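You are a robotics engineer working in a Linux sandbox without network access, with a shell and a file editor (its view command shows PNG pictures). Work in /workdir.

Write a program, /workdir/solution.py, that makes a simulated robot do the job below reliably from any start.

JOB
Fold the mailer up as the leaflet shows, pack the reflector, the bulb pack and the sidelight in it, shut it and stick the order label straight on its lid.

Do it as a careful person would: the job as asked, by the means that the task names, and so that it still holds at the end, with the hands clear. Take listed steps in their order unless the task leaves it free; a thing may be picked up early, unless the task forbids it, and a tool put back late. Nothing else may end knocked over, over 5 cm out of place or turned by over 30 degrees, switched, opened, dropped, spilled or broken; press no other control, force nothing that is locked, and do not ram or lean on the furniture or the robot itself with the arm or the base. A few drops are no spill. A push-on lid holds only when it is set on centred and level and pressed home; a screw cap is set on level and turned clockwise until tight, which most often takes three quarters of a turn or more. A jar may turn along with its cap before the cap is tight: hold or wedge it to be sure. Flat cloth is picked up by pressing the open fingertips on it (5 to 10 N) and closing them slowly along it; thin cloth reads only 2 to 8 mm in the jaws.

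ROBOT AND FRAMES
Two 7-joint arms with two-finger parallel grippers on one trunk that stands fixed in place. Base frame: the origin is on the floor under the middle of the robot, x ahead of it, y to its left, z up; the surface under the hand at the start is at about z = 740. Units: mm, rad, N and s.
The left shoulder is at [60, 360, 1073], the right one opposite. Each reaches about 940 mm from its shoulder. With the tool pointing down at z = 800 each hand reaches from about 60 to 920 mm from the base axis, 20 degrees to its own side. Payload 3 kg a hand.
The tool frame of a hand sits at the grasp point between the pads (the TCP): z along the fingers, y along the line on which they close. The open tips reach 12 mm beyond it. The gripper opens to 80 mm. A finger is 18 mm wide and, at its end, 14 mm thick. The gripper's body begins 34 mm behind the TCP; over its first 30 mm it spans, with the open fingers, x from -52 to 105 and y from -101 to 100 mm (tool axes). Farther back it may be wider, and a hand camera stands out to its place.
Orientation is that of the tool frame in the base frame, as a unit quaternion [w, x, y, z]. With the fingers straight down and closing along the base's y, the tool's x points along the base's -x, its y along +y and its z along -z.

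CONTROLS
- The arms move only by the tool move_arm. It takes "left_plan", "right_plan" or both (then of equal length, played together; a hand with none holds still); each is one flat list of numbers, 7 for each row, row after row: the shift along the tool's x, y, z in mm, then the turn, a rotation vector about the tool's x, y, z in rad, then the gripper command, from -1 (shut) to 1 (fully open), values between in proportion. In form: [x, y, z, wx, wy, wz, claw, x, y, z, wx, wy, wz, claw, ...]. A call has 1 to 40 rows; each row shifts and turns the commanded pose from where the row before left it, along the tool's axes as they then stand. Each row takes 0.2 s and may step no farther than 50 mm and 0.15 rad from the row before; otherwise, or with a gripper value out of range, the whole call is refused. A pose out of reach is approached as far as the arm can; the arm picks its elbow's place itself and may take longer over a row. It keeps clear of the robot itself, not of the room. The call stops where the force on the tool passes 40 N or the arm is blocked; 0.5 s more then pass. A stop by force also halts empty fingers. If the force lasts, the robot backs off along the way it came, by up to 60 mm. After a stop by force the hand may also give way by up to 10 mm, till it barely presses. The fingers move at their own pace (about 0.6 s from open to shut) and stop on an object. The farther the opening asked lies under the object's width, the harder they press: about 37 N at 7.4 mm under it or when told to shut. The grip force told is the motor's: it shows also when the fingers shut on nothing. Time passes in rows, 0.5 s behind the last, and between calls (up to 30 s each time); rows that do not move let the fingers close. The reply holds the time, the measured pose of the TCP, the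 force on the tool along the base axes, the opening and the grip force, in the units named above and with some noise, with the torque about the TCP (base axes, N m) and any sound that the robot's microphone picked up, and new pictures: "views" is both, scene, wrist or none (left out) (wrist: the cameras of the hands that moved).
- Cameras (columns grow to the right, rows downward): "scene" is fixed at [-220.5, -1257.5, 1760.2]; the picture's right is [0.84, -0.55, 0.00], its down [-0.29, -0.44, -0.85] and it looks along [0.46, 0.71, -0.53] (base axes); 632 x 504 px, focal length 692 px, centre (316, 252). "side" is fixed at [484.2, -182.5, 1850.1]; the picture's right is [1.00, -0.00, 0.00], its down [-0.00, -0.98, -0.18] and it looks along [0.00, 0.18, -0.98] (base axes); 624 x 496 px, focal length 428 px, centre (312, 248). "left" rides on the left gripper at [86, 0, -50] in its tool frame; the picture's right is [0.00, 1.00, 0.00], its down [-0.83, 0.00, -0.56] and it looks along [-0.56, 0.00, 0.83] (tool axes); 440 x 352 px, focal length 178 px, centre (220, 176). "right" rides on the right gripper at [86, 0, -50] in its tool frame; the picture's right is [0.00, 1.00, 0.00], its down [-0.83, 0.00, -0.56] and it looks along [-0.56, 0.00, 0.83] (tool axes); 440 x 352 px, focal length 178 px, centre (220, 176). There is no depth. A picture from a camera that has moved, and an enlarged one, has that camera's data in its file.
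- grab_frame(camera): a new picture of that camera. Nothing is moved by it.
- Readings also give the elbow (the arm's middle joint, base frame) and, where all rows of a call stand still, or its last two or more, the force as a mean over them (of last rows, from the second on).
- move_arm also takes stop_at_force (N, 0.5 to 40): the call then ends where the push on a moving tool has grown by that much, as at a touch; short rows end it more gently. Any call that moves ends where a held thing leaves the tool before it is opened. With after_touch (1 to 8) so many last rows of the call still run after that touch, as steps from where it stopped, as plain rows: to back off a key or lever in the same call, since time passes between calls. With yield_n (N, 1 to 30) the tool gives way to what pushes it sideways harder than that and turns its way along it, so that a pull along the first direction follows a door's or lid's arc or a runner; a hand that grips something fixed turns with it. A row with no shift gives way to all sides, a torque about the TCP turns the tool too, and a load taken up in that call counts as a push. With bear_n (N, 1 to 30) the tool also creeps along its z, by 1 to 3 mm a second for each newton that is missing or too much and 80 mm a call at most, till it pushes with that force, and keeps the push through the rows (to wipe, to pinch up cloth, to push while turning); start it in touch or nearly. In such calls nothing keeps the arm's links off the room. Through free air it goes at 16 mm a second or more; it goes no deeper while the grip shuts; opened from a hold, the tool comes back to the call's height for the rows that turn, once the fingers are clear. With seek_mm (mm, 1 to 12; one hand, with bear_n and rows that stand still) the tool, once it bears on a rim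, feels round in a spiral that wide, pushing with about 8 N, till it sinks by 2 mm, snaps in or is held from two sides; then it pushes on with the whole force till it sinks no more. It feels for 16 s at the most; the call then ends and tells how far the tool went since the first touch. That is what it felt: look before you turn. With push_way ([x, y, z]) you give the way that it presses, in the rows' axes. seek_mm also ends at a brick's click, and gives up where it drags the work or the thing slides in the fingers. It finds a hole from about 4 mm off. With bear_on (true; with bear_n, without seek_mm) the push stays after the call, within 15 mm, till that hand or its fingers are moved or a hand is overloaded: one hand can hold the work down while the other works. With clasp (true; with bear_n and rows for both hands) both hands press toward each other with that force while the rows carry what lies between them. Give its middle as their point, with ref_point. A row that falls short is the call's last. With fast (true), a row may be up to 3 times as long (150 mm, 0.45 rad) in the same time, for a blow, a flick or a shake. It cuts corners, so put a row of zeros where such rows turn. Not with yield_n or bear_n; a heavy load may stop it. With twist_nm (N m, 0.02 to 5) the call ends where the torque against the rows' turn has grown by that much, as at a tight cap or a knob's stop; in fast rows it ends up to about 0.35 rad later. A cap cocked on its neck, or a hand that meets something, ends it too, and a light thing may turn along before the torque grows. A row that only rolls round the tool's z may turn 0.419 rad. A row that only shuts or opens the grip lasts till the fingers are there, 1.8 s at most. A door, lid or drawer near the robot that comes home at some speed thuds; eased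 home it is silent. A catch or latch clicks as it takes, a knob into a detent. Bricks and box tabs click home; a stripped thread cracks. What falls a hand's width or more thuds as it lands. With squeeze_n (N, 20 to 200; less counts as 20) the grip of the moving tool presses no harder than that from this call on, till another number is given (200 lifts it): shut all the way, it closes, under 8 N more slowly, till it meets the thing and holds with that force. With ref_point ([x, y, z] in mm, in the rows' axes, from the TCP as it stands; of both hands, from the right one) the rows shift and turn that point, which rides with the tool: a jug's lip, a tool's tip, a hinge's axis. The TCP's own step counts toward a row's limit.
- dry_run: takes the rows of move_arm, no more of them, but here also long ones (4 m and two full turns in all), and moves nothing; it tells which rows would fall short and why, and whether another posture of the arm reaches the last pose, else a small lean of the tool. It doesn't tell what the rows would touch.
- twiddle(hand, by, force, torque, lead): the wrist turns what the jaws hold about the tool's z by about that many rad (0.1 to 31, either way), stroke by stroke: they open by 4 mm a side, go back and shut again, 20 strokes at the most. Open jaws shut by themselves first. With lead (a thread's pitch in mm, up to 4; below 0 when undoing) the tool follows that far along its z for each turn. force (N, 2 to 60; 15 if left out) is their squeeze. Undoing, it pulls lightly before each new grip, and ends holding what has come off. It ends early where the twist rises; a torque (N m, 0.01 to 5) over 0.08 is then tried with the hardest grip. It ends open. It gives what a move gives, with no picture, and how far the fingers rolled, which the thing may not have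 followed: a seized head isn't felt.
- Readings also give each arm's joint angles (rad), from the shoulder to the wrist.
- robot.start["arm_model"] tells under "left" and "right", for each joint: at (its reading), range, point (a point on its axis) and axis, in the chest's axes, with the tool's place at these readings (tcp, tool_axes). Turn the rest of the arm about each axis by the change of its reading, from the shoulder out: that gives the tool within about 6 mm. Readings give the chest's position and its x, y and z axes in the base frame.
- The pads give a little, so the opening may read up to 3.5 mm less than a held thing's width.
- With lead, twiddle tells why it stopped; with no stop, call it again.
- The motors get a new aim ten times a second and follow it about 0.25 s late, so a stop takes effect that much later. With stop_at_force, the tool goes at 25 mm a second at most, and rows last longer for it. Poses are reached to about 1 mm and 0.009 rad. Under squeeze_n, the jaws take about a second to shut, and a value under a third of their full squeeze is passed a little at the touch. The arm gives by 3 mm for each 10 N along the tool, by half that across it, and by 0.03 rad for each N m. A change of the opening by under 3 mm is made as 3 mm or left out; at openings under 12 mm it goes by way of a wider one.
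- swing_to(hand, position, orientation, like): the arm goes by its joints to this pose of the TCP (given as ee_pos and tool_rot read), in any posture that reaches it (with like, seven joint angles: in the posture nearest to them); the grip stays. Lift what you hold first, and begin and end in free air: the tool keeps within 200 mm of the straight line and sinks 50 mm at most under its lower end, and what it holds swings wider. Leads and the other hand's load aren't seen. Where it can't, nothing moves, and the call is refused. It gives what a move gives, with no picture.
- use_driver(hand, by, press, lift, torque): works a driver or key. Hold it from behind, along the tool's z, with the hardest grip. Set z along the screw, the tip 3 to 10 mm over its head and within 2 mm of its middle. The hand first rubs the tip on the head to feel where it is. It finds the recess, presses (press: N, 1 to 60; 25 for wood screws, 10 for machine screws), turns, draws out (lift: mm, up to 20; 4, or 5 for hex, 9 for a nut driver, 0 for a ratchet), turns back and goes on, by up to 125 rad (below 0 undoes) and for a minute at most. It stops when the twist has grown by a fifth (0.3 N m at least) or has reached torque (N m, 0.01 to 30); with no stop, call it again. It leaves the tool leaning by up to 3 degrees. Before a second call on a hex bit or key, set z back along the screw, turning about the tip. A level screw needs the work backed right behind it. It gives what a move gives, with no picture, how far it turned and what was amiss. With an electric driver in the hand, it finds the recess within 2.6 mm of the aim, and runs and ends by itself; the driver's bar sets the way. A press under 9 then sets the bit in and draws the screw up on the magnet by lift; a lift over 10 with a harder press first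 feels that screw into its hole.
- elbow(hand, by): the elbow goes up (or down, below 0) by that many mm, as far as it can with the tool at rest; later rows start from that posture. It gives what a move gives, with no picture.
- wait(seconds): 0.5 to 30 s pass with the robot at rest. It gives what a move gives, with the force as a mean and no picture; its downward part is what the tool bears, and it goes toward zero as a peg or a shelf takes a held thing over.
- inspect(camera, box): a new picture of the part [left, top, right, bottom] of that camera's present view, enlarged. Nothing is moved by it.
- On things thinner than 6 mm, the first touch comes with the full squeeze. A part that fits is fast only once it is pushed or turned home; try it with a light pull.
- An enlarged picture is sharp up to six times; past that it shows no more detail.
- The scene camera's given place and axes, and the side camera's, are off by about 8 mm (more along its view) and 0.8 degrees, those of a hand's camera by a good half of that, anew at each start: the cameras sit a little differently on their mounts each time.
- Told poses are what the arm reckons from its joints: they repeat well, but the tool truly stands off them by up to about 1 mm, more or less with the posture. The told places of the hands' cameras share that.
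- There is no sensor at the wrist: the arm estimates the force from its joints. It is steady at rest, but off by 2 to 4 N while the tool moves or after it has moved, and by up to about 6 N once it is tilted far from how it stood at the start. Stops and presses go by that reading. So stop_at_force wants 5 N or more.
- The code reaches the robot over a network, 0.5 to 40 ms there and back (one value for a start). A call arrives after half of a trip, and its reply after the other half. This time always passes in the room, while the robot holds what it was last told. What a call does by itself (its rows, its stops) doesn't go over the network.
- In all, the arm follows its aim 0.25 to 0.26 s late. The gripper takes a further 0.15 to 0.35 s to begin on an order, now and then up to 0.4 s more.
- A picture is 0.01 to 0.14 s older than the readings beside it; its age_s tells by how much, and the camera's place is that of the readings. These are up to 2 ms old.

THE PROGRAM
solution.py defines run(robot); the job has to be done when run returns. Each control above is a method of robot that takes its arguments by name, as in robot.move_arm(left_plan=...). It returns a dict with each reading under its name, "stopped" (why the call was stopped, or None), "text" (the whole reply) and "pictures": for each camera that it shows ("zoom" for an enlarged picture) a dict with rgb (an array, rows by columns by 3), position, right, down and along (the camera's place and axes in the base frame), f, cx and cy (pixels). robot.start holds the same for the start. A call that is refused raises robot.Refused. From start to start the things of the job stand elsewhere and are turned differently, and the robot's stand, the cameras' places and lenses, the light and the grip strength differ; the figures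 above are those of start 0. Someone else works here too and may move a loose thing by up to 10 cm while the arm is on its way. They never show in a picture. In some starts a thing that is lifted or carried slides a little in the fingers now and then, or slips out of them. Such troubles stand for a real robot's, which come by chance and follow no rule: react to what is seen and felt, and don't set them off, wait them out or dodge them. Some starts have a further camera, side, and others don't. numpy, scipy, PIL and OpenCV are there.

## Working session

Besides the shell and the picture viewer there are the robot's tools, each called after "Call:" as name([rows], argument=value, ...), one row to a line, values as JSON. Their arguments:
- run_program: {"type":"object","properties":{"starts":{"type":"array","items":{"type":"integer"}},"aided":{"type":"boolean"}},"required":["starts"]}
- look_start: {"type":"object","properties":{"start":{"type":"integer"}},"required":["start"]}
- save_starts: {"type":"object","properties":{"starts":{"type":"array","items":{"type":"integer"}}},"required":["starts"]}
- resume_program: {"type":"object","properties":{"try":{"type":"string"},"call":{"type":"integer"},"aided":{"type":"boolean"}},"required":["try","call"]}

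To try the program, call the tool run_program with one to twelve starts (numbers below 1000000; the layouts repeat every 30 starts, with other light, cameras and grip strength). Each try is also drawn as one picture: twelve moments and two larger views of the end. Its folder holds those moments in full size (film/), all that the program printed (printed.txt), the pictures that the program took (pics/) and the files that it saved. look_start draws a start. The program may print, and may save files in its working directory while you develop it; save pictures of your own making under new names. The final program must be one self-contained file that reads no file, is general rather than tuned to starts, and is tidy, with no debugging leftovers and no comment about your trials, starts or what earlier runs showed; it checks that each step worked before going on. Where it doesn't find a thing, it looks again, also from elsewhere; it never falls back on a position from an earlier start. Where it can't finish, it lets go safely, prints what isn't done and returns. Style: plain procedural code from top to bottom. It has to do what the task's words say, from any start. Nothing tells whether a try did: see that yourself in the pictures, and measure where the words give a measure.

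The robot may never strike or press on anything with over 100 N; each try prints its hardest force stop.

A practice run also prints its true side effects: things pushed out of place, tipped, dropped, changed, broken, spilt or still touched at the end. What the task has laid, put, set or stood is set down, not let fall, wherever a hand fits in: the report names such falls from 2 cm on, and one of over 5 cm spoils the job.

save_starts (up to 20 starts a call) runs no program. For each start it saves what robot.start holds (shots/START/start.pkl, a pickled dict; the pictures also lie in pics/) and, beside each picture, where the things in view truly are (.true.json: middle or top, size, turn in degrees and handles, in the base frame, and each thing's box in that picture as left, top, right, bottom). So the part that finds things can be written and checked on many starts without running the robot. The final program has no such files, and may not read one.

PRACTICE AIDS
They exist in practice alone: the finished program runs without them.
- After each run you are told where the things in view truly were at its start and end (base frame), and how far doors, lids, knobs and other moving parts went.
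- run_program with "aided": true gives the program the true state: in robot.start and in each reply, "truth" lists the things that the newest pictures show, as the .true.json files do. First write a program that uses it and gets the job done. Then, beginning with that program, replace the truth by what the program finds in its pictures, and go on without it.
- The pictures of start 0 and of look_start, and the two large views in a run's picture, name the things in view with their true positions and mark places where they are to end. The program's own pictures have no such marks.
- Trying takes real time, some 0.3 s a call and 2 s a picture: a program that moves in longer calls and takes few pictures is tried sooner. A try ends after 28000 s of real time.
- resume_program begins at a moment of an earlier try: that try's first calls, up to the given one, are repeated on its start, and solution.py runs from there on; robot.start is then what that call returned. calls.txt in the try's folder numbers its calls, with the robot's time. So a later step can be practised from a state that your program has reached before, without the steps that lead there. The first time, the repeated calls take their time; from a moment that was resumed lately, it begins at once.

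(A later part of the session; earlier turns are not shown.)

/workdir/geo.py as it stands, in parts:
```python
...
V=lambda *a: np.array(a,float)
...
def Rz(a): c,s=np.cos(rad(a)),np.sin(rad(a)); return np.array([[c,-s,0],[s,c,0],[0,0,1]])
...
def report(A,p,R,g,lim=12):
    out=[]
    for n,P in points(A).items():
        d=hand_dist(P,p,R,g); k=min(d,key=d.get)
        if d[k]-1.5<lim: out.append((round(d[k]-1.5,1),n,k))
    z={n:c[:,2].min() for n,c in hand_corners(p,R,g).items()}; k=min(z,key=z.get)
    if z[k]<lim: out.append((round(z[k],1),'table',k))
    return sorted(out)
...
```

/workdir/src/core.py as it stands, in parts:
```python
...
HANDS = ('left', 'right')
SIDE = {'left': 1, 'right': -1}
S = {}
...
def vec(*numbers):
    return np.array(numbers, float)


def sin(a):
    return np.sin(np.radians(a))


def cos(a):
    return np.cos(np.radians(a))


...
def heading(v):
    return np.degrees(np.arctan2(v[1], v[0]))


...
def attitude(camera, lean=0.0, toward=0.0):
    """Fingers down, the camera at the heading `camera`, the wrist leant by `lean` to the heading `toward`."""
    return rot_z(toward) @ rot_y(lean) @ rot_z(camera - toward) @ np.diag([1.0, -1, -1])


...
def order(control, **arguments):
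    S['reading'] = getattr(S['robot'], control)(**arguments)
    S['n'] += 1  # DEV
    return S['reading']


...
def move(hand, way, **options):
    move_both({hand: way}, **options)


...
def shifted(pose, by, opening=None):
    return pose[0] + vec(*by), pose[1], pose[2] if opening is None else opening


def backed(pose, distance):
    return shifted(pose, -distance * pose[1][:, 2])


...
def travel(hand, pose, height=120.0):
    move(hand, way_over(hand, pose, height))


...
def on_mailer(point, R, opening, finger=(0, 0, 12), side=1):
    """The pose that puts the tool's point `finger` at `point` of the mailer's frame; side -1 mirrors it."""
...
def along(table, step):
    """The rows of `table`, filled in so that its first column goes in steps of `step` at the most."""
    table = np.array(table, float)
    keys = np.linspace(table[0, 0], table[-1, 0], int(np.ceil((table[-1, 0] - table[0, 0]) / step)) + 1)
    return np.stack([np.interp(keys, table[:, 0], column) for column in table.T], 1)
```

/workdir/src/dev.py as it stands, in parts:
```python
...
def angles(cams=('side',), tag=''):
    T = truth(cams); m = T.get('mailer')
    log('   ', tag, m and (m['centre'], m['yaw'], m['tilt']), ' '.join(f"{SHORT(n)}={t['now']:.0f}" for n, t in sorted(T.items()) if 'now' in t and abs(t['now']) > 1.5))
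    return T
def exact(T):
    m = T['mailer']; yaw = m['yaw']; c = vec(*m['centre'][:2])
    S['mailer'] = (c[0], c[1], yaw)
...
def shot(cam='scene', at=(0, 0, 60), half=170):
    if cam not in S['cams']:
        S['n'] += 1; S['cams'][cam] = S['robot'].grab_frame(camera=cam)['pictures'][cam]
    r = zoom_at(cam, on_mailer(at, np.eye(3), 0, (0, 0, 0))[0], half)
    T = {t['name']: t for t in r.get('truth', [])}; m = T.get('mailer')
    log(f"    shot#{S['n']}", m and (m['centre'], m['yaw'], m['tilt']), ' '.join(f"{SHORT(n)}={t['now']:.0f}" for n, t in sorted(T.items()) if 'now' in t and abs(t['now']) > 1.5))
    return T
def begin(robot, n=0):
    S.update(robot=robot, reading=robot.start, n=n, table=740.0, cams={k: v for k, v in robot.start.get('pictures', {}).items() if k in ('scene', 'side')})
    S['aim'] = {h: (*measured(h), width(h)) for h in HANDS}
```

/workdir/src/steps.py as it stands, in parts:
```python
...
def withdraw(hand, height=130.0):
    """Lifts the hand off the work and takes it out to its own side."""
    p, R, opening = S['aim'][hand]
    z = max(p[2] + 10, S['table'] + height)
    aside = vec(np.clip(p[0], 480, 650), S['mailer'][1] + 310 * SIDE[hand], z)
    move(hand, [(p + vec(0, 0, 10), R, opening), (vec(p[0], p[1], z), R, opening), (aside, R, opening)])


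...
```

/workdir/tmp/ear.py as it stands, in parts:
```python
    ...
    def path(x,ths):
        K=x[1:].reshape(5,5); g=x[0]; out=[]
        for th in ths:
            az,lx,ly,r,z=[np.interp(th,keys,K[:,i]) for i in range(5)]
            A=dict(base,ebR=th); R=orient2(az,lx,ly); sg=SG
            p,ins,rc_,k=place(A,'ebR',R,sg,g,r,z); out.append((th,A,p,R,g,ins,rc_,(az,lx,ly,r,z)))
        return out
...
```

```bash
cd /workdir; ls; cat src/core.py; cat src/dev.py; cat mk.sh last.sh
```

```text
__pycache__
geo.py
last.sh
lib0.py
lib1.py
mk.sh
mock.py
mont.py
pics
rect.py
runs
shots
solution.py
src
start0
tmp
import re

import cv2
import numpy as np
from scipy.spatial.transform import Rotation

HANDS = ('left', 'right')
SIDE = {'left': 1, 'right': -1}
S = {}


class Trouble(Exception):
    """A step did not work."""


def vec(*numbers):
    return np.array(numbers, float)


def sin(a):
    return np.sin(np.radians(a))


def cos(a):
    return np.cos(np.radians(a))


def wrap(a, middle=0.0, period=360.0):
    return (a - middle + period / 2) % period - period / 2 + middle


def heading(v):
    return np.degrees(np.arctan2(v[1], v[0]))


def rot_x(a):
    return np.array([[1, 0, 0], [0, cos(a), -sin(a)], [0, sin(a), cos(a)]])


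def rot_y(a):
    return np.array([[cos(a), 0, sin(a)], [0, 1, 0], [-sin(a), 0, cos(a)]])


def rot_z(a):
    return np.array([[cos(a), -sin(a), 0], [sin(a), cos(a), 0], [0, 0, 1]])


def attitude(camera, lean=0.0, toward=0.0):
    """Fingers down, the camera at the heading `camera`, the wrist leant by `lean` to the heading `toward`."""
    return rot_z(toward) @ rot_y(lean) @ rot_z(camera - toward) @ np.diag([1.0, -1, -1])


def split_attitude(hand, R):
    """The camera's heading, within the range of this hand's wrist, and the lean as a level vector."""
    lean, toward = np.degrees(np.arccos(np.clip(-R[2, 2], -1, 1))), heading(-R[:, 2])
    upright = rot_z(toward) @ rot_y(-lean) @ rot_z(-toward) @ R
    middle = SIDE[hand] * (120 + 60 * min(1, max(0, SIDE[hand] * lean * sin(toward) / 20)))
    return vec(wrap(heading(upright[:, 0]), middle), lean * cos(toward), lean * sin(toward))


def measured(hand):
    w, x, y, z = S['reading'][hand + '_tool_rot']
    return vec(*S['reading'][hand + '_ee_pos']), Rotation.from_quat([x, y, z, w]).as_matrix()


def force(hand):
    return vec(*S['reading'][hand + '_contact_force'])


def width(hand):
    return S['reading'][hand + '_width']


def order(control, **arguments):
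    S['reading'] = getattr(S['robot'], control)(**arguments)
    S['n'] += 1  # DEV
    return S['reading']


def rows_along(hand, way, step, turn):
    """Rows for move_arm that lead through the poses (position, axes, opening) of `way`."""
    p0, R0, _ = S['aim'][hand]
    rows = []
    for p1, R1, opening in way:
        spin = Rotation.from_matrix(R0.T @ R1).as_rotvec()
        n = int(max(1, np.ceil(np.linalg.norm(p1 - p0) / step - 1e-6), np.ceil(np.linalg.norm(spin) / turn)))
        for i in range(n):
            R = R0 @ Rotation.from_rotvec(spin * i / n).as_matrix()
            rows.append([*(R.T @ (p1 - p0) / n), *(spin / n), np.clip(opening / 40 - 1, -1, 1)])
        p0, R0 = p1, R1
    return rows


def move_both(ways, step=45.0, turn=0.14, slack=15.0, **options):
    """Moves the hands along their ways together; a stop or a pose that is not reached is a Trouble."""
    plans = {hand: rows_along(hand, way, step, turn) for hand, way in ways.items()}
    count = max(len(rows) for rows in plans.values())
    for rows in plans.values():
        rows += [[0] * 6 + [rows[-1][6]]] * (count - len(rows))
    for first in range(0, count, 40):
        reply = order('move_arm', **options, **{hand + '_plan': [float(x) for row in rows[first:first + 40] for x in row]
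                                                for hand, rows in plans.items()})
        if reply['stopped']:
            break
    short = False
    for hand, way in ways.items():
        S['aim'][hand] = way[-1]
        note(hand)  # DEV
        if reply['stopped'] or np.linalg.norm(measured(hand)[0] - way[-1][0]) > slack:
            S['aim'][hand] = (*measured(hand), way[-1][2])
            short = True
    if short:
        raise Trouble('the arm was stopped: ' + (reply['stopped'] or 'a pose is out of reach'))


def move(hand, way, **options):
    move_both({hand: way}, **options)


def grip(hand, opening, **options):
    move(hand, [(*S['aim'][hand][:2], opening)], **options)


def shifted(pose, by, opening=None):
    return pose[0] + vec(*by), pose[1], pose[2] if opening is None else opening


def backed(pose, distance):
    return shifted(pose, -distance * pose[1][:, 2])


def way_over(hand, pose, height):
    """A way up to `height` over the table, across with the wrist turning within its range, and down to `pose`."""
    p0, R0, opening = S['aim'][hand]
    a, b = (vec(p[0], p[1], max(p[2], S['table'] + height)) for p in (p0, pose[0]))
    start, end = split_attitude(hand, R0), split_attitude(hand, pose[1])
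    n = int(max(np.linalg.norm(b - a) / 42, np.linalg.norm(end - start) / 7.2)) + 1
    way = [(a, R0, opening)]
    for t in np.arange(1, n + 1) / n:
        camera, *lean = start + (end - start) * t
        way.append((a + (b - a) * t, attitude(camera, np.hypot(*lean), heading(lean)), pose[2]))
    return way + [pose]


def travel(hand, pose, height=120.0):
    move(hand, way_over(hand, pose, height))


def rest_pose(hand):
    return vec(470, 400 * SIDE[hand], S['table'] + 290), attitude(180), 80


def rest(*hands):
    move_both({hand: way_over(hand, rest_pose(hand), 290) for hand in hands})


def on_mailer(point, R, opening, finger=(0, 0, 12), side=1):
    """The pose that puts the tool's point `finger` at `point` of the mailer's frame; side -1 mirrors it."""
    x, y, yaw = S['mailer']
    p = vec(*point) - R @ vec(*finger)
    if side < 0:
        p, R = p * vec(-1, 1, 1), np.diag([-1.0, 1, 1]) @ R @ np.diag([1.0, -1, 1])
    return vec(x, y, S['table']) + rot_z(yaw) @ p, rot_z(yaw) @ R, opening


def along(table, step):
    """The rows of `table`, filled in so that its first column goes in steps of `step` at the most."""
    table = np.array(table, float)
    keys = np.linspace(table[0, 0], table[-1, 0], int(np.ceil((table[-1, 0] - table[0, 0]) / step)) + 1)
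    return np.stack([np.interp(keys, table[:, 0], column) for column in table.T], 1)


LOG = open('log.txt', 'w')
def log(*a): print(*a, file=LOG, flush=True)
def note(h):
    r = S['reading']; p, R = measured(h)
    ex = [l for l in r['text'].split('\n') if not (l.startswith(('left_', 'right_', 'chest', 't:', 'truth', 'stopped in', 'stops so')) or 'allow a turn' in l)]
    x, y, yaw = S.get('mailer', (0, 0, 0)); Q = rot_z(-yaw)
    q = Q @ (p + 12 * R[:, 2] - vec(x, y, S['table'])); F = Q @ force(h); e = Q @ (S['aim'][h][0] - p)
    f = lambda v: ' '.join('%.0f' % x for x in v); g = lambda v: ' '.join('%.1f' % x for x in v)
    if S.get('quiet') and not r['stopped'] and not ex and np.linalg.norm(F) < 5: return
    log(f"#{S['n']} t{r['t']:.0f} {h[0]} p {f(q)} e {g(e)} F {f(F)} w{width(h):.0f}", (r['stopped'] or '')[:75], *[e[:200] for e in ex])
def truth(cams=('side',)):
    T = {}
    for c in cams:
        S['n'] += 1
        T.update({t['name']: t for t in S['robot'].grab_frame(camera=c).get('truth', [])})
    return T
SHORT = lambda n: ''.join(w[0] for w in n.split()[1:])
def angles(cams=('side',), tag=''):
    T = truth(cams); m = T.get('mailer')
    log('   ', tag, m and (m['centre'], m['yaw'], m['tilt']), ' '.join(f"{SHORT(n)}={t['now']:.0f}" for n, t in sorted(T.items()) if 'now' in t and abs(t['now']) > 1.5))
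    return T
def exact(T):
    m = T['mailer']; yaw = m['yaw']; c = vec(*m['centre'][:2])
    S['mailer'] = (c[0], c[1], yaw)
def zoom_at(cam, P, half):
    c = S['cams'][cam]
    d = np.array(P, float) - np.array(c['position']); z = d @ np.array(c['along'])
    u = c['cx'] + c['f'] * (d @ np.array(c['right'])) / z; v = c['cy'] + c['f'] * (d @ np.array(c['down'])) / z
    r = c['f'] * half / z; H, W = c['rgb'].shape[:2]; S['n'] += 1
    return S['robot'].inspect(camera=cam, box=[float(b) for b in [max(0, u - r * 1.25), max(0, v - r), min(W, u + r * 1.25), min(H, v + r)]])
def shot(cam='scene', at=(0, 0, 60), half=170):
    if cam not in S['cams']:
        S['n'] += 1; S['cams'][cam] = S['robot'].grab_frame(camera=cam)['pictures'][cam]
    r = zoom_at(cam, on_mailer(at, np.eye(3), 0, (0, 0, 0))[0], half)
    T = {t['name']: t for t in r.get('truth', [])}; m = T.get('mailer')
    log(f"    shot#{S['n']}", m and (m['centre'], m['yaw'], m['tilt']), ' '.join(f"{SHORT(n)}={t['now']:.0f}" for n, t in sorted(T.items()) if 'now' in t and abs(t['now']) > 1.5))
    return T
def begin(robot, n=0):
    S.update(robot=robot, reading=robot.start, n=n, table=740.0, cams={k: v for k, v in robot.start.get('pictures', {}).items() if k in ('scene', 'side')})
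    S['aim'] = {h: (*measured(h), width(h)) for h in HANDS}
cd /workdir/src; cat core.py dev.py steps.py main.py > ../solution.py; python3 -m pyflakes ../solution.py 2>/dev/null; python3 -m py_compile ../solution.py
d=$(ls -d /workdir/runs/* | tail -1); cat $(find $d -name log.txt) | cut -c1-${1:-260}
```

```bash
cd /workdir; cat src/steps.py; cat src/main.py; cat geo.py; cat mock.py; cat tmp/t2.py; cat tmp/ear.py
```

```text
def press_down(hand, point, R, opening, height=120.0, side=1):
    """Presses the fingertips on the card at `point`, which holds the mailer on the table."""
    lowest = vec(6 * -np.sign(round(R[2, 0], 2)), 0, 9)
    touch = on_mailer((*point, 6), R, opening, lowest, side)
    travel(hand, shifted(touch, (0, 0, 8)), height)
    move(hand, [shifted(touch, (0, 0, -4))], step=2)


def withdraw(hand, height=130.0):
    """Lifts the hand off the work and takes it out to its own side."""
    p, R, opening = S['aim'][hand]
    z = max(p[2] + 10, S['table'] + height)
    aside = vec(np.clip(p[0], 480, 650), S['mailer'][1] + 310 * SIDE[hand], z)
    move(hand, [(p + vec(0, 0, 10), R, opening), (vec(p[0], p[1], z), R, opening), (aside, R, opening)])


def inner_corner(R, inward, opening=80):
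    """The outer tip corner of the finger that stands toward `inward`, in tool axes."""
    return vec(0, np.sign(R[:, 1] @ vec(*inward)) * (opening / 2 + 13.5), 12)


def fold_front_wall():
    press_down('left', (25, 26), attitude(270, 42, 90), 50)

    def at(y, z, lean=0.0):
        R = attitude(180, lean, 270)
        return on_mailer((-50, y, z), R, 80, inner_corner(R, (0, 1, 0)))

    travel('right', at(-121, 8))
    move('right', [at(-119, 0.3), at(-111.5, 0.3)], step=2.5)
    arc = along([(3, 60.5, 0), (60, 60, 0), (100, 59.5, 12), (125, 61, 14), (147, 62.5, 14)], 4)
    move('right', [at(-51.5 - r * cos(a) + 1.2 * sin(a), 1.5 + r * sin(a) - 1.2 * cos(a), lean) for a, r, lean in arc])
    angles()  # DEV
    order('wait', seconds=8)
    move('right', [at(-10, 60, 14), at(-60, 80, 8), at(-90, 90)], step=15)
    withdraw('left')


def lift_flap_edge():
    press_down('right', (35, 172), attitude(90, 42, 270), 50)
    R = attitude(180)

    def at(y, z):
        return on_mailer((-38, y, z), R, 80, inner_corner(R, (0, -1, 0)))

    travel('left', at(277, 8))
    move('left', [at(275, 0.6), at(267, 0.6)], step=2.5)
    move('left', [at(214.2 + 53 * cos(a) + 1.2 * sin(a), 1.5 + 53 * sin(a) - 1.2 * cos(a)) for a in range(4, 53, 4)])
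    angles()  # DEV
    order('wait', seconds=3)
    move('left', [at(265, 44), at(285, 40)], step=6)
    withdraw('right')


def raise_back_wall():
    if 'skip' not in S: press_down('right', (-188, 0), attitude(180), 66)

    def under(x, y, z, lean):
        return on_mailer((x, y, z), attitude(90, lean, 90), 12, (-9, 0, 12))

    if 'skip' not in S:  # DEV
      travel('left', under(-30, 286, 12, 22))
      move('left', [under(-30, 277, 9, 24), under(-30, 260, 9, 24)], step=6)
    lift = along([(0, 260, 9, 24), (2, 257, 18, 33), (5, 251, 36, 43), (8, 243, 56, 52), (11, 232, 70, 58)], 1)
    slide = along([(0, 232, 70, 58), (9, 202, 74, 61), (18, 180, 87, 68), (27, 158, 94, 72), (36, 136, 90, 70),
                   (45, 112, 80, 64), (54, 90, 68, 58), (60, 74, 61, 53)], 1)
    arc = along([(72, 60, 50), (85, 56, 44), (100, 55, 33), (120, 55, 22), (143, 55, 12)], 4)
    way = [under(-30, *row[1:]) for row in lift]
    way += [under(-55 + 22 * abs((k + 1) % 6 - 3), y, z, lean) for k, y, z, lean in slide]
    way += [under(0, 51.5 + r * cos(a), r * sin(a), lean) for a, r, lean in arc]
    for a, b in ((0, 12), (12, 22), (22, 31), (31, 40), (40, 49), (49, 58), (58, 73), (73, 199)):
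        move('left', way[a:b]); angles()
    order('wait', seconds=8)
    move('left', way[-1:72:-2])
    angles()  # DEV
    withdraw('right')


def run(robot):
    begin(robot, 55); S['mailer'] = (463, -81, 0); S['skip']=1
    raise_back_wall(); rest(*HANDS); angles()
# offline geometry: hand boxes, mailer panels, arm kinematics
import numpy as np, pickle, cv2
from scipy.spatial.transform import Rotation as Rot
rad=np.radians
V=lambda *a: np.array(a,float)
def Rv(v): return Rot.from_rotvec(v).as_matrix()
def Rz(a): c,s=np.cos(rad(a)),np.sin(rad(a)); return np.array([[c,-s,0],[s,c,0],[0,0,1]])
def Ry(a): c,s=np.cos(rad(a)),np.sin(rad(a)); return np.array([[c,0,s],[0,1,0],[-s,0,c]])
def Rx(a): c,s=np.cos(rad(a)),np.sin(rad(a)); return np.array([[1,0,0],[0,c,-s],[0,s,c]])
def orient(az,lean=0,toward=0): return Rz(toward)@Ry(lean)@Rz(az-toward)@np.diag([1.,-1,-1])
def orient2(az,lx,ly): return orient(az,np.hypot(lx,ly),np.degrees(np.arctan2(ly,lx)))
I3=np.eye(3)
def bx(x,y,z,R=I3): return (V(np.mean(x),np.mean(y),np.mean(z)),V(np.ptp(x),np.ptp(y),np.ptp(z))/2,R)
def hand_boxes(g):
    B={}
    for s,n in((1,'p'),(-1,'m')):
        B['tip'+n]=bx((-9,9),(s*g/2,s*(g/2+13.5)),(-5.5,12))
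        B['mid'+n]=bx((-9,9),(s*g/2,s*(g/2+17)),(-12,-5.5))
        B['mid2'+n]=bx((-9.5,9.5),(s*g/2,s*(g/2+21)),(-19,-12))
        B['up'+n]=bx((-10,10),(s*g/2,s*(g/2+24)),(-34,-19))
    B['b1']=bx((-19,19),(-100,100),(-48,-34)); B['b2']=bx((-23,23),(-100,100),(-70,-48)); B['b3']=bx((-27,27),(-100,100),(-108,-70))
    B['black']=bx((-52,-30),(-22,22),(-82,-45))
    B['cam']=(V(90,0,-64),V(13,13,13),Ry(-34)); B['brk']=(V(52,0,-80),V(28,8,5),Ry(-22))
    B['l7a']=bx((-44,44),(-25,25),(-215,-108)); B['l7b']=bx((-25,25),(-44,44),(-215,-108)); B['l7c']=(V(0,0,-161),V(36,36,53),I3)
    return B
CORN=np.array([[i,j,k] for i in(-1,1) for j in(-1,1) for k in(-1,1)],float)
def hand_dist(P,p,R,g,skip=()):
    Q=(P-p)@R; out={}
    for n,(c,h,Rb) in hand_boxes(g).items():
        if n in skip: continue
        d=np.abs((Q-c)@Rb)-h
        out[n]=float((np.linalg.norm(np.maximum(d,0),axis=1)+np.minimum(d.max(1),0)).min())
    return out
def hand_corners(p,R,g): return {n:(c+(CORN*h)@Rb.T)@R.T+p for n,(c,h,Rb) in hand_boxes(g).items()}
def hand_points(p,R,g,step=12):
    out=[]
    for n,(c,h,Rb) in hand_boxes(g).items():
        G=np.stack(np.meshgrid(*[np.linspace(-1,1,max(2,int(2*x/step)+1)) for x in h]),-1).reshape(-1,3)
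        G=G[np.abs(G).max(1)>.999]; out.append((c+(G*h)@Rb.T)@R.T+p)
    return np.vstack(out)
def mir(P): return [(-x,y) for x,y in P]
EARF=[(85,-54),(131,-54),(131,-96),(108,-110),(85,-112)]; EARB=[(x,-y) for x,y in EARF]
WING=[(77.2,116),(97,120),(110,131),(122,145),(131,159),(131,187),(77.2,205)]
def rc(x0,x1,y0,y1): return [(x0,y0),(x1,y0),(x1,y1),(x0,y1)]
# name: (parent, outline, hinge point, hinge axis)
PAN={'base':(None,rc(-88.2,88.2,-51.5,51.5),None,None),
 'front':('base',rc(-85,85,-114.5,-51.5),(0,-51.5),(-1,0)),'back':('base',rc(-85,85,51.5,114.5),(0,51.5),(1,0)),
 'lid':('back',rc(-77.2,77.2,114.5,214.2),(0,114.5),(1,0)),
 'flap':('lid',[(-72,214.2),(72,214.2),(72,250),(66,264),(52,270),(-52,270),(-66,264),(-72,250)],(0,214.2),(1,0))}
for s,n,f in((1,'R',lambda P:P),(-1,'L',mir)):
    PAN['ef'+n]=('front',f(EARF),(85*s,0),(0,-s)); PAN['eb'+n]=('back',f(EARB),(85*s,0),(0,-s)); PAN['w'+n]=('lid',f(WING),(77.2*s,0),(0,-s))
    PAN['o'+n]=('base',f(rc(88.2,151.2,-52.5,52.5)),(88.2*s,0),(0,-s)); PAN['t'+n]=('o'+n,f(rc(151.2,158,-50,50)),(151.2*s,0),(0,-s)); PAN['i'+n]=('t'+n,f(rc(158,218,-48.5,48.5)),(158*s,0),(0,-s))
def fill(poly,step=6):
    poly=np.array(poly,np.float32); pts=[]
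    for a,b in zip(poly,np.roll(poly,1,0)): pts+=list(np.linspace(a,b,int(np.linalg.norm(a-b)/3)+2))
    for x in np.arange(poly[:,0].min(),poly[:,0].max(),step):
        for y in np.arange(poly[:,1].min(),poly[:,1].max(),step):
            if cv2.pointPolygonTest(poly,(float(x),float(y)),False)>0: pts.append((x,y))
    pts=np.array(pts,float); return np.c_[pts,np.full(len(pts),1.5)]
FILL={n:fill(v[1],9) for n,v in PAN.items()}
def frames(A):
    F={}
    for n,(par,_,pt,ax) in PAN.items():
        if par is None: F[n]=(I3,np.zeros(3)); continue
        R=Rv(V(*ax,0)*rad(A.get(n,0))); h=V(*pt,1.5); Rp,tp=F[par]
        F[n]=(Rp@R,Rp@(h-R@h)+tp)
    return F
def points(A,names=None):
    F=frames(A); return {n:FILL[n]@F[n][0].T+F[n][1] for n in (names or PAN)}
def outlines(A):
    F=frames(A); return {n:np.c_[np.array(v[1],float),np.full(len(v[1]),1.5)]@F[n][0].T+F[n][1] for n,v in PAN.items()}
def report(A,p,R,g,lim=12):
    out=[]
    for n,P in points(A).items():
        d=hand_dist(P,p,R,g); k=min(d,key=d.get)
        if d[k]-1.5<lim: out.append((round(d[k]-1.5,1),n,k))
    z={n:c[:,2].min() for n,c in hand_corners(p,R,g).items()}; k=min(z,key=z.get)
    if z[k]<lim: out.append((round(z[k],1),'table',k))
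    return sorted(out)
def draw(scenes,fn,view=(-60,25),size=420,scale=0.85):
    ims=[]
    for A,hands in scenes:
        im=np.full((size,size,3),255,np.uint8); az,el=view
        d=-V(np.cos(rad(el))*np.cos(rad(az)),np.cos(rad(el))*np.sin(rad(az)),np.sin(rad(el))); r=np.cross(d,V(0,0,1)); r/=np.linalg.norm(r); dn=np.cross(d,r)
        pr=lambda P:np.int32(np.c_[(P-V(0,0,70))@r,(P-V(0,0,70))@dn]*scale+size/2)
        for n,P in outlines(A).items(): cv2.polylines(im,[pr(P)],True,(30,90,160),1,cv2.LINE_AA)
        for (p,R,g),col in zip(hands,((200,0,0),(0,140,0))):
            for n,C in hand_corners(p,R,g).items(): cv2.polylines(im,[cv2.convexHull(pr(C))],True,col,1,cv2.LINE_AA)
        ims.append(im)
    while len(ims)%4: ims.append(np.full((size,size,3),255,np.uint8))
    cv2.imwrite(fn,np.vstack([np.hstack(ims[i:i+4]) for i in range(0,len(ims),4)]))
# left arm (mirror poses for the right one)
AM=pickle.load(open('/workdir/shots/0/start.pkl','rb'))['arm_model']['left']
Q0=np.array(AM['at']); LIM=np.array(AM['range']); PT=np.array(AM['point'])+V(0,0,1073); AX=np.array(AM['axis']); AX/=np.linalg.norm(AX,axis=1)[:,None]
T0=np.array(AM['tcp'])+V(0,0,1073); R0=np.array(AM['tool_axes']).T
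def fk(q):
    R=I3; t=np.zeros(3); P=[]; A=[]
    for i in range(7):
        P.append(R@PT[i]+t); A.append(R@AX[i]); Ri=Rv(AX[i]*(q[i]-Q0[i])); t=R@(PT[i]-Ri@PT[i])+t; R=R@Ri
    return R@T0+t,R@R0,np.array(P),np.array(A)
def ik(p,R,q=None,it=60):
    q=(Q0 if q is None else q).copy(); mid=LIM.mean(1); rng=np.ptp(LIM,axis=1)/2
    for _ in range(it):
        pp,RR,P,A=fk(q); e=np.r_[(p-pp)/300,Rot.from_matrix(R@RR.T).as_rotvec()]
        J=np.vstack([np.cross(A,pp-P).T/300,A.T]); Jp=J.T@np.linalg.inv(J@J.T+1e-4*np.eye(6))
        u=(q-mid)/rng; dq=Jp@e+(np.eye(7)-Jp@J)@(-0.5*u**7-0.05*(q-Q0)*V(0,0,1,0,0,0,0))
        q=np.clip(q+dq*min(1,.4/np.abs(dq).max()),LIM[:,0],LIM[:,1])
    pp,RR,P,A=fk(q)
    return q,np.linalg.norm(p-pp)+300*np.linalg.norm(Rot.from_matrix(R@RR.T).as_rotvec()),P
MY=np.diag([1.,-1,1])
def margin(q): m=np.minimum(q-LIM[:,0],LIM[:,1]-q); return int(np.degrees(m.min())),int(m.argmin())+1
# runs step code against a kinematic mock; prints table / hand-hand / arm-arm clearance and joint margins per call
import geo, numpy as np, sys, pickle, inspect
from geo import V, Rv, MY
from scipy.spatial.transform import Rotation as Rot
def load():
    ns={}; exec(''.join(open(f'/workdir/src/{n}.py').read() for n in ('core','dev','steps')).replace("open('log.txt', 'w')","open('/dev/null','w')"),ns)
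    for n in ('angles','shot','note','truth','exact'): ns[n]=lambda *a,**k: None
    return ns
def seg(a,b,n=8): return np.linspace(a,b,n)
class Mock:
    def __init__(s,ns,quiet=False):
        s.ns=ns; s.P={h:[V(470,400*k,1030),geo.orient(180),80.] for h,k in(('left',1),('right',-1))}; s.q={h:None for h in s.P}; s.t=0; s.trace=[]; s.quiet=quiet; s.worst={}
        s.start=s.reading(); s.A=None
    def reading(s):
        r={'stopped':None,'text':'','t':s.t}
        for h,(p,R,g) in s.P.items():
            q=Rot.from_matrix(R).as_quat(); r[h+'_ee_pos']=list(p); r[h+'_tool_rot']=[q[3],*q[:3]]; r[h+'_width']=g; r[h+'_contact_force']=[0,0,0]
        return r
    def arm(s,h):
        p,R,g=s.P[h]; m=MY if h=='right' else np.eye(3)
        s.q[h],e,P=geo.ik(m@p,m@R@m,s.q[h],8 if s.q[h] is not None else 40)
        pts=np.vstack([seg(P[3],P[4]),seg(P[4],P[6],3),seg(P[6],m@(p-110*R[:,2]),4)])@m
        return e,geo.margin(s.q[h]),pts
    def wait(s,seconds): s.t+=seconds; return s.reading()
    def move_arm(s,left_plan=None,right_plan=None,**k):
        plans={h:np.reshape(v,(-1,7)) for h,v in(('left',left_plan),('right',right_plan)) if v is not None}
        n=len(next(iter(plans.values()))); tab=(99,''); hh=aa=az=999; jm=(99,0); ee=0; pan=(99,)
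        for i in range(n):
            for h,rows in plans.items():
                r=rows[i]; assert np.linalg.norm(r[:3])<=50 and np.linalg.norm(r[3:6])<=.15
                p,R,g=s.P[h]; s.P[h]=[p+R@r[:3],R@Rv(r[3:6]),(r[6]+1)*40]
            arms={h:s.arm(h) for h in s.P}
            for h in plans:
                z={n:c[:,2].min()-740 for n,c in geo.hand_corners(*s.P[h]).items() if not n.startswith(('tip','mid','up'))}; kk=min(z,key=z.get); tab=min(tab,(round(z[kk]),kk))
                ee=max(ee,arms[h][0]); jm=min(jm,arms[h][1]); az=min(az,arms[h][2][:11,2].min()-740-60)
            if np.linalg.norm(s.P['left'][0]-s.P['right'][0])<420: hh=min(hh,min(geo.hand_dist(geo.hand_points(*s.P['left'],20),*s.P['right']).values()))
            aa=min(aa,np.linalg.norm(arms['left'][2][:,None]-arms['right'][2][None],axis=2).min()-115)
            s.trace.append({h:tuple(v) for h,v in s.P.items()})
        s.t+=.2*n+.5
        fr=[f for f in inspect.stack() if f.function not in('move_arm','order','move_both','move','travel','grip')][0]
        bad=tab[0]<6 or hh<22 or aa<15 or jm[0]<6 or ee>3 or az<10
        if bad or not s.quiet: print(f"{'!!' if bad else '  '}{fr.function[:16]:16} {'+'.join(h[0] for h in plans)} n{n} t{s.t:.0f} table{tab} hands {hh:.0f} arms {aa:.0f} wrist {az:.0f} joint{jm} err {ee:.0f}")
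        return s.reading()
def start(mailer,quiet=False):
    ns=load(); m=Mock(ns,quiet); ns['begin'](m); ns['S']['mailer']=mailer; return ns,m
import sys; sys.path.insert(0,'/workdir')
import mock
for x,y,q in ((460,-80,1),(660,-80,1),(660,50,1),(440,50,1)):
    print(x,y); ns,m=mock.start((x,y,0),q); ns['fold_front_wall'](); ns['lift_flap_edge'](); ns['raise_back_wall']()
import sys; sys.path.insert(0,'/workdir')
from geo import *
import geo
from scipy.optimize import differential_evolution
np.set_printoptions(precision=1,suppress=True,linewidth=200)
def finger_pts(sg,g):
    out=[]
    for z,o in ((12,13.5),(6,13.5),(0,13.5),(-5.5,13.5),(-11,17),(-17,20.5),(-23,24),(-34,24)):
        w=7 if z==12 else 9
        out+=[(x,sg*(g/2+y),z) for x in(-w,0,w) for y in(0,o/2,o)]
    return np.array(out,float)
def place(A,name,R,sg,g,r,z):
    """tip-end centre of the pushing finger at distance r along the panel and height z, touching its outer face"""
    Rf,tf=frames(A)[name]; n=-Rf[:,2]; e=Rf[:,0]; hx=PAN[name][2][0]
    h=Rf@V(hx,51.5,1.5)+tf; u=Rf[:,1]*np.sign(Rf[2,1]); h=h+u*(0-h[2])/u[2]
    c=h+e*r+u*z; off=V(0,sg*(g/2+6.75),12); p=c-R@off
    F=(finger_pts(sg,g)@R.T+p-tf)@Rf
    poly=np.array(PAN[name][1],np.float32); ins=np.array([cv2.pointPolygonTest(poly,(float(a),float(b)),True) for a,b in F[:,:2]])
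    ok=ins>0
    if not ok.any(): return p,-99,0,0
    k=np.argmax(np.where(ok,F[:,2],-1e9)); p=p+n*F[k,2]
    near=ok&(F[:,2]>F[k,2]-2)
    return p,ins[near].max(),F[near,0].max()-hx,k
HOLD=(V(-55,-51.5,45)-12*orient(180,25,180)[:,2],orient(180,25,180),3)
HP=hand_points(*HOLD,18)
def clear(A,name,p,R,sg,g,names):
    P=points(A,names); own=('tipp','midp','mid2p','upp') if sg>0 else ('tipm','midm','mid2m','upm')
    res={}
    for n,Q in P.items():
        Q=Q[np.linalg.norm(Q-p,axis=1)<230]
        if len(Q): 
            d=hand_dist(Q,p,R,g,own if n==name else ()); k=min(d,key=d.get); res[n+':'+k]=d[k]-1.5
    res['table']=min(c[:,2].min() for c in hand_corners(p,R,g).values())
    res['holder']=min(hand_dist(HP,p,R,g).values())-18
    return res
if __name__=='__main__':
    fam=sys.argv[1]; names=['ebR','back','lid','wR','flap','front','efR','oR','iR']
    base=dict(front=90,back=84,lid=5,flap=22,efR=92)
    keys=[-10,40,90,125,158]
    def path(x,ths):
        K=x[1:].reshape(5,5); g=x[0]; out=[]
        for th in ths:
            az,lx,ly,r,z=[np.interp(th,keys,K[:,i]) for i in range(5)]
            A=dict(base,ebR=th); R=orient2(az,lx,ly); sg=SG
            p,ins,rc_,k=place(A,'ebR',R,sg,g,r,z); out.append((th,A,p,R,g,ins,rc_,(az,lx,ly,r,z)))
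        return out
    def cost(x):
        c=0;w=99
        for th,A,p,R,g,ins,rc_,_ in path(x,[-10,15,40,65,90,108,125,142,158]):
            m=min(min(clear(A,'ebR',p,R,SG,g,names).values()),ins*1.5,(rc_-18)*1.0); c+=np.exp(-min(m,16)/4)
        K=x[1:].reshape(5,5); return np.log(c)+2e-5*(np.diff(K[:,:3],axis=0)**2).sum()
    if fam=='ccw':
        SG=1; x0=[80, 180,45,0,33,28, 195,42,-10,33,28, 230,25,-20,33,28, 260,10,-22,33,28, 270,0,-25,33,30]
    else:
        SG=-1; x0=[60, 0,35,0,33,42, -25,30,-15,33,42, -60,15,-22,33,38, -85,5,-22,33,32, -90,0,-25,33,30]
    x=np.array(x0,float); sig=np.array([6]+[8,4,4,2,3]*5,float); rng=np.random.default_rng(0); best=cost(x)
    import time; t=time.time()
    while time.time()-t<150:
        y=x+sig*rng.normal(size=26)*(rng.random(26)<.2); y[0]=np.clip(y[0],0,80); c=cost(y)
        if c<best: x,best=y,c
    print(fam,best,np.round(x).astype(int).tolist())
    for th,A,p,R,g,ins,rc_,par in path(x,[-10,15,40,65,90,108,125,142,158]):
        c=clear(A,'ebR',p,R,SG,g,names); print(th,np.array(par),p+R@V(0,SG*(g/2+6.75),12),'ins %.0f r %.0f'%(ins,rc_),[(k,round(c[k])) for k in sorted(c,key=c.get)[:3]])
```

```bash
cd /workdir; cat >> src/steps.py <<'EOF'


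def other(hand):
    return HANDS[1 - HANDS.index(hand)]


def leant(camera, x, y):
    return attitude(camera, np.hypot(x, y), heading((x, y)))


def wall_grip(hand, opening, z=45.0, y=-51.5):
    return on_mailer((55, y, z), attitude(0, 25, 0), opening, side=-SIDE[hand])


def take_front_wall(hand):
    travel(hand, backed(wall_grip(hand, 40, y=-56), 40), 150)
    move(hand, [wall_grip(hand, 40, y=-56), wall_grip(hand, 0, y=-54), wall_grip(hand, 0, y=-54), wall_grip(hand, 0)], step=15)


def carry(hand, goal):
    """Slides the mailer, held by its front wall, to the place (x, y, yaw)."""
    start = vec(*S['mailer'])
    n = int(max(np.linalg.norm(goal[:2] - start[:2]) / 15, abs(goal[2] - start[2]) / 5)) + 1
    way = []
    for t in np.arange(n + 1) / n:
        S['mailer'] = tuple(start + (goal - start) * t)
        way.append(wall_grip(hand, 0, 46.5))
    move(hand, way + [wall_grip(hand, 0, 43)])


def fold_front_ear(hand):
    side = -SIDE[hand]

    def at(a, z=26.0):
        off = 1.5 + 9 * abs(cos(a)) + 6.75 * abs(sin(a))
        point = (85 + 30 * cos(a) + off * sin(a), -51.5 + 30 * sin(a) - off * cos(a), z)
        R = attitude(270)
        return on_mailer(point, R, 80, vec(0, 46.75 * np.sign(R[:, 1] @ vec(-1, 0, 0)), 12), side)

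    travel(hand, at(-35, 80), 130)
    move(hand, [at(-35)] + [at(a) for a in range(-25, 156, 10)], step=20)
    angles()  # DEV
    order('wait', seconds=8)
    move(hand, [at(140), at(125), at(110), at(95), at(95, 90)], step=20)
    angles()  # DEV


def fold_back_ear(hand):
    side = -SIDE[hand]
    table = [(-30, 1, 36, -8, 124, 86, 36), (-10, 1, 36, -8, 124, 72, 36), (15, -8, 38, -3, 127, 56, 38), (40, -16, 41, 2, 119, 39, 41),
             (65, -50, 40, -13, 108, 30, 41), (90, -83, 40, -29, 92, 29, 41), (125, -100, 46, -31, 72, 26, 42), (158, -98, 37, -32, 57, 36, 38)]
    way = [on_mailer(row[4:], leant(*row[1:4]), 63, (0, -38.25, 12), side) for row in along(table, 5)]
    travel(hand, shifted(way[0], (0, SIDE[hand] * 70, 10)), 200)
    for a, b in ((0, 9), (9, 17), (17, 25), (25, 32), (32, 99)):
        move(hand, way[a:b], step=20); angles()
    shot('scene')
    order('wait', seconds=8)
    move(hand, way[-1:22:-2])
    angles()  # DEV
    withdraw(hand, 200)
EOF
cat > tmp/t3.py <<'EOF'
import sys; sys.path.insert(0,'/workdir')
import mock, geo, numpy as np
from geo import V
ns,m=mock.start((464,-89,-2),0)
ns['take_front_wall']('right'); ns['carry']('right',V(480,0,-90)); ns['fold_front_ear']('left'); n0=len(m.trace); ns['fold_back_ear']('left')
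x,y,yaw=ns['S']['mailer']; Q=geo.Rz(-yaw)
for t in m.trace[n0:n0+24]:
    p,R,g=t['left']; p=Q@(p-V(x,y,740)); print(np.round(p), geo.report(dict(front=90,back=84,lid=5,flap=22,efL=92),p,Q@R,g))
EOF
python3 tmp/t3.py
```

```text
  take_front_wall  r n28 t6 table(94, 'cam') hands 999 arms 464 wrist 123 joint(27, 4) err 0
  take_front_wall  r n6 t8 table(58, 'cam') hands 999 arms 478 wrist 87 joint(51, 7) err 0
  carry            r n20 t12 table(56, 'cam') hands 999 arms 413 wrist 85 joint(33, 4) err 0
  fold_front_ear   l n10 t15 table(99, '') hands 82 arms 135 wrist 132 joint(16, 4) err 0
  fold_front_ear   l n22 t20 table(72, 'b1') hands 43 arms 99 wrist 78 joint(18, 4) err 0
  fold_front_ear   l n8 t30 table(72, 'b1') hands 50 arms 106 wrist 78 joint(28, 4) err 0
  fold_back_ear    l n21 t35 table(31, 'cam') hands 85 arms 134 wrist 70 joint(26, 4) err 0
  fold_back_ear    l n12 t37 table(21, 'cam') hands 149 arms 178 wrist 60 joint(39, 4) err 0
  fold_back_ear    l n8 t40 table(27, 'cam') hands 112 arms 165 wrist 67 joint(36, 4) err 0
  fold_back_ear    l n8 t42 table(28, 'b1') hands 48 arms 120 wrist 75 joint(20, 5) err 0
  fold_back_ear    l n7 t44 table(16, 'b1') hands 48 arms 113 wrist 74 joint(18, 5) err 0
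  fold_back_ear    l n7 t45 table(16, 'b1') hands 25 arms 77 wrist 75 joint(13, 5) err 0
  fold_back_ear    l n8 t56 table(16, 'b1') hands 25 arms 76 wrist 75 joint(13, 5) err 0
  withdraw         l n10 t58 table(38, 'b1') hands 52 arms 120 wrist 85 joint(18, 4) err 0
[-138.  -21.  135.] []
[-138.  -21.  167.] []
[-138.  -21.  200.] []
[-143.  -16.  200.] []
[-147.  -11.  200.] []
[-151.   -6.  200.] []
[-156.   -2.  200.] []
[-160.    3.  200.] []
[-165.    8.  200.] []
[-169.   13.  200.] []
[-173.   18.  200.] []
[-178.   23.  200.] []
[-182.   27.  200.] []
[-187.   32.  200.] []
[-191.   37.  200.] []
[-196.   42.  200.] []
[-200.   47.  200.] []
[-200.   47.  163.] []
[-200.   47.  125.] []
[-200.   47.   88.] []
[-200.   47.   50.] []
[-182.   47.   48.] []
[-165.   47.   45.] []
[-147.   47.   43.] [(-0.1, 'wL', 'black')]
```

```bash
cd /workdir; python3 - <<'EOF'
s=open('src/steps.py').read()
s=s.replace("(-30, 1, 36, -8, 124, 86, 36), ","")
s=s.replace("""    travel(hand, shifted(way[0], (0, SIDE[hand] * 70, 10)), 200)
    for a, b in ((0, 9), (9, 17), (17, 25), (25, 32), (32, 99)):""","""    travel(hand, shifted(way[0], (0, SIDE[hand] * 70, 10), 80), 200)
    move(hand, [shifted(way[0], (0, 0, 0), 80)], step=20)
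    for a, b in ((0, 11), (11, 21), (21, 28), (28, 99)):""")
s=s.replace("way[-1:22:-2]","way[-1:18:-2]")
open('src/steps.py','w').write(s)
EOF
cat > src/main.py <<'EOF'


def run(robot):
    begin(robot, 77); exact(angles())
    take_front_wall('right'); angles()
    carry('right', vec(480, 0, -90)); angles()
    fold_front_ear('left')
    fold_back_ear('left')
    shot('scene'); shot('side')
EOF
sh mk.sh
```

```text
(no output)
```

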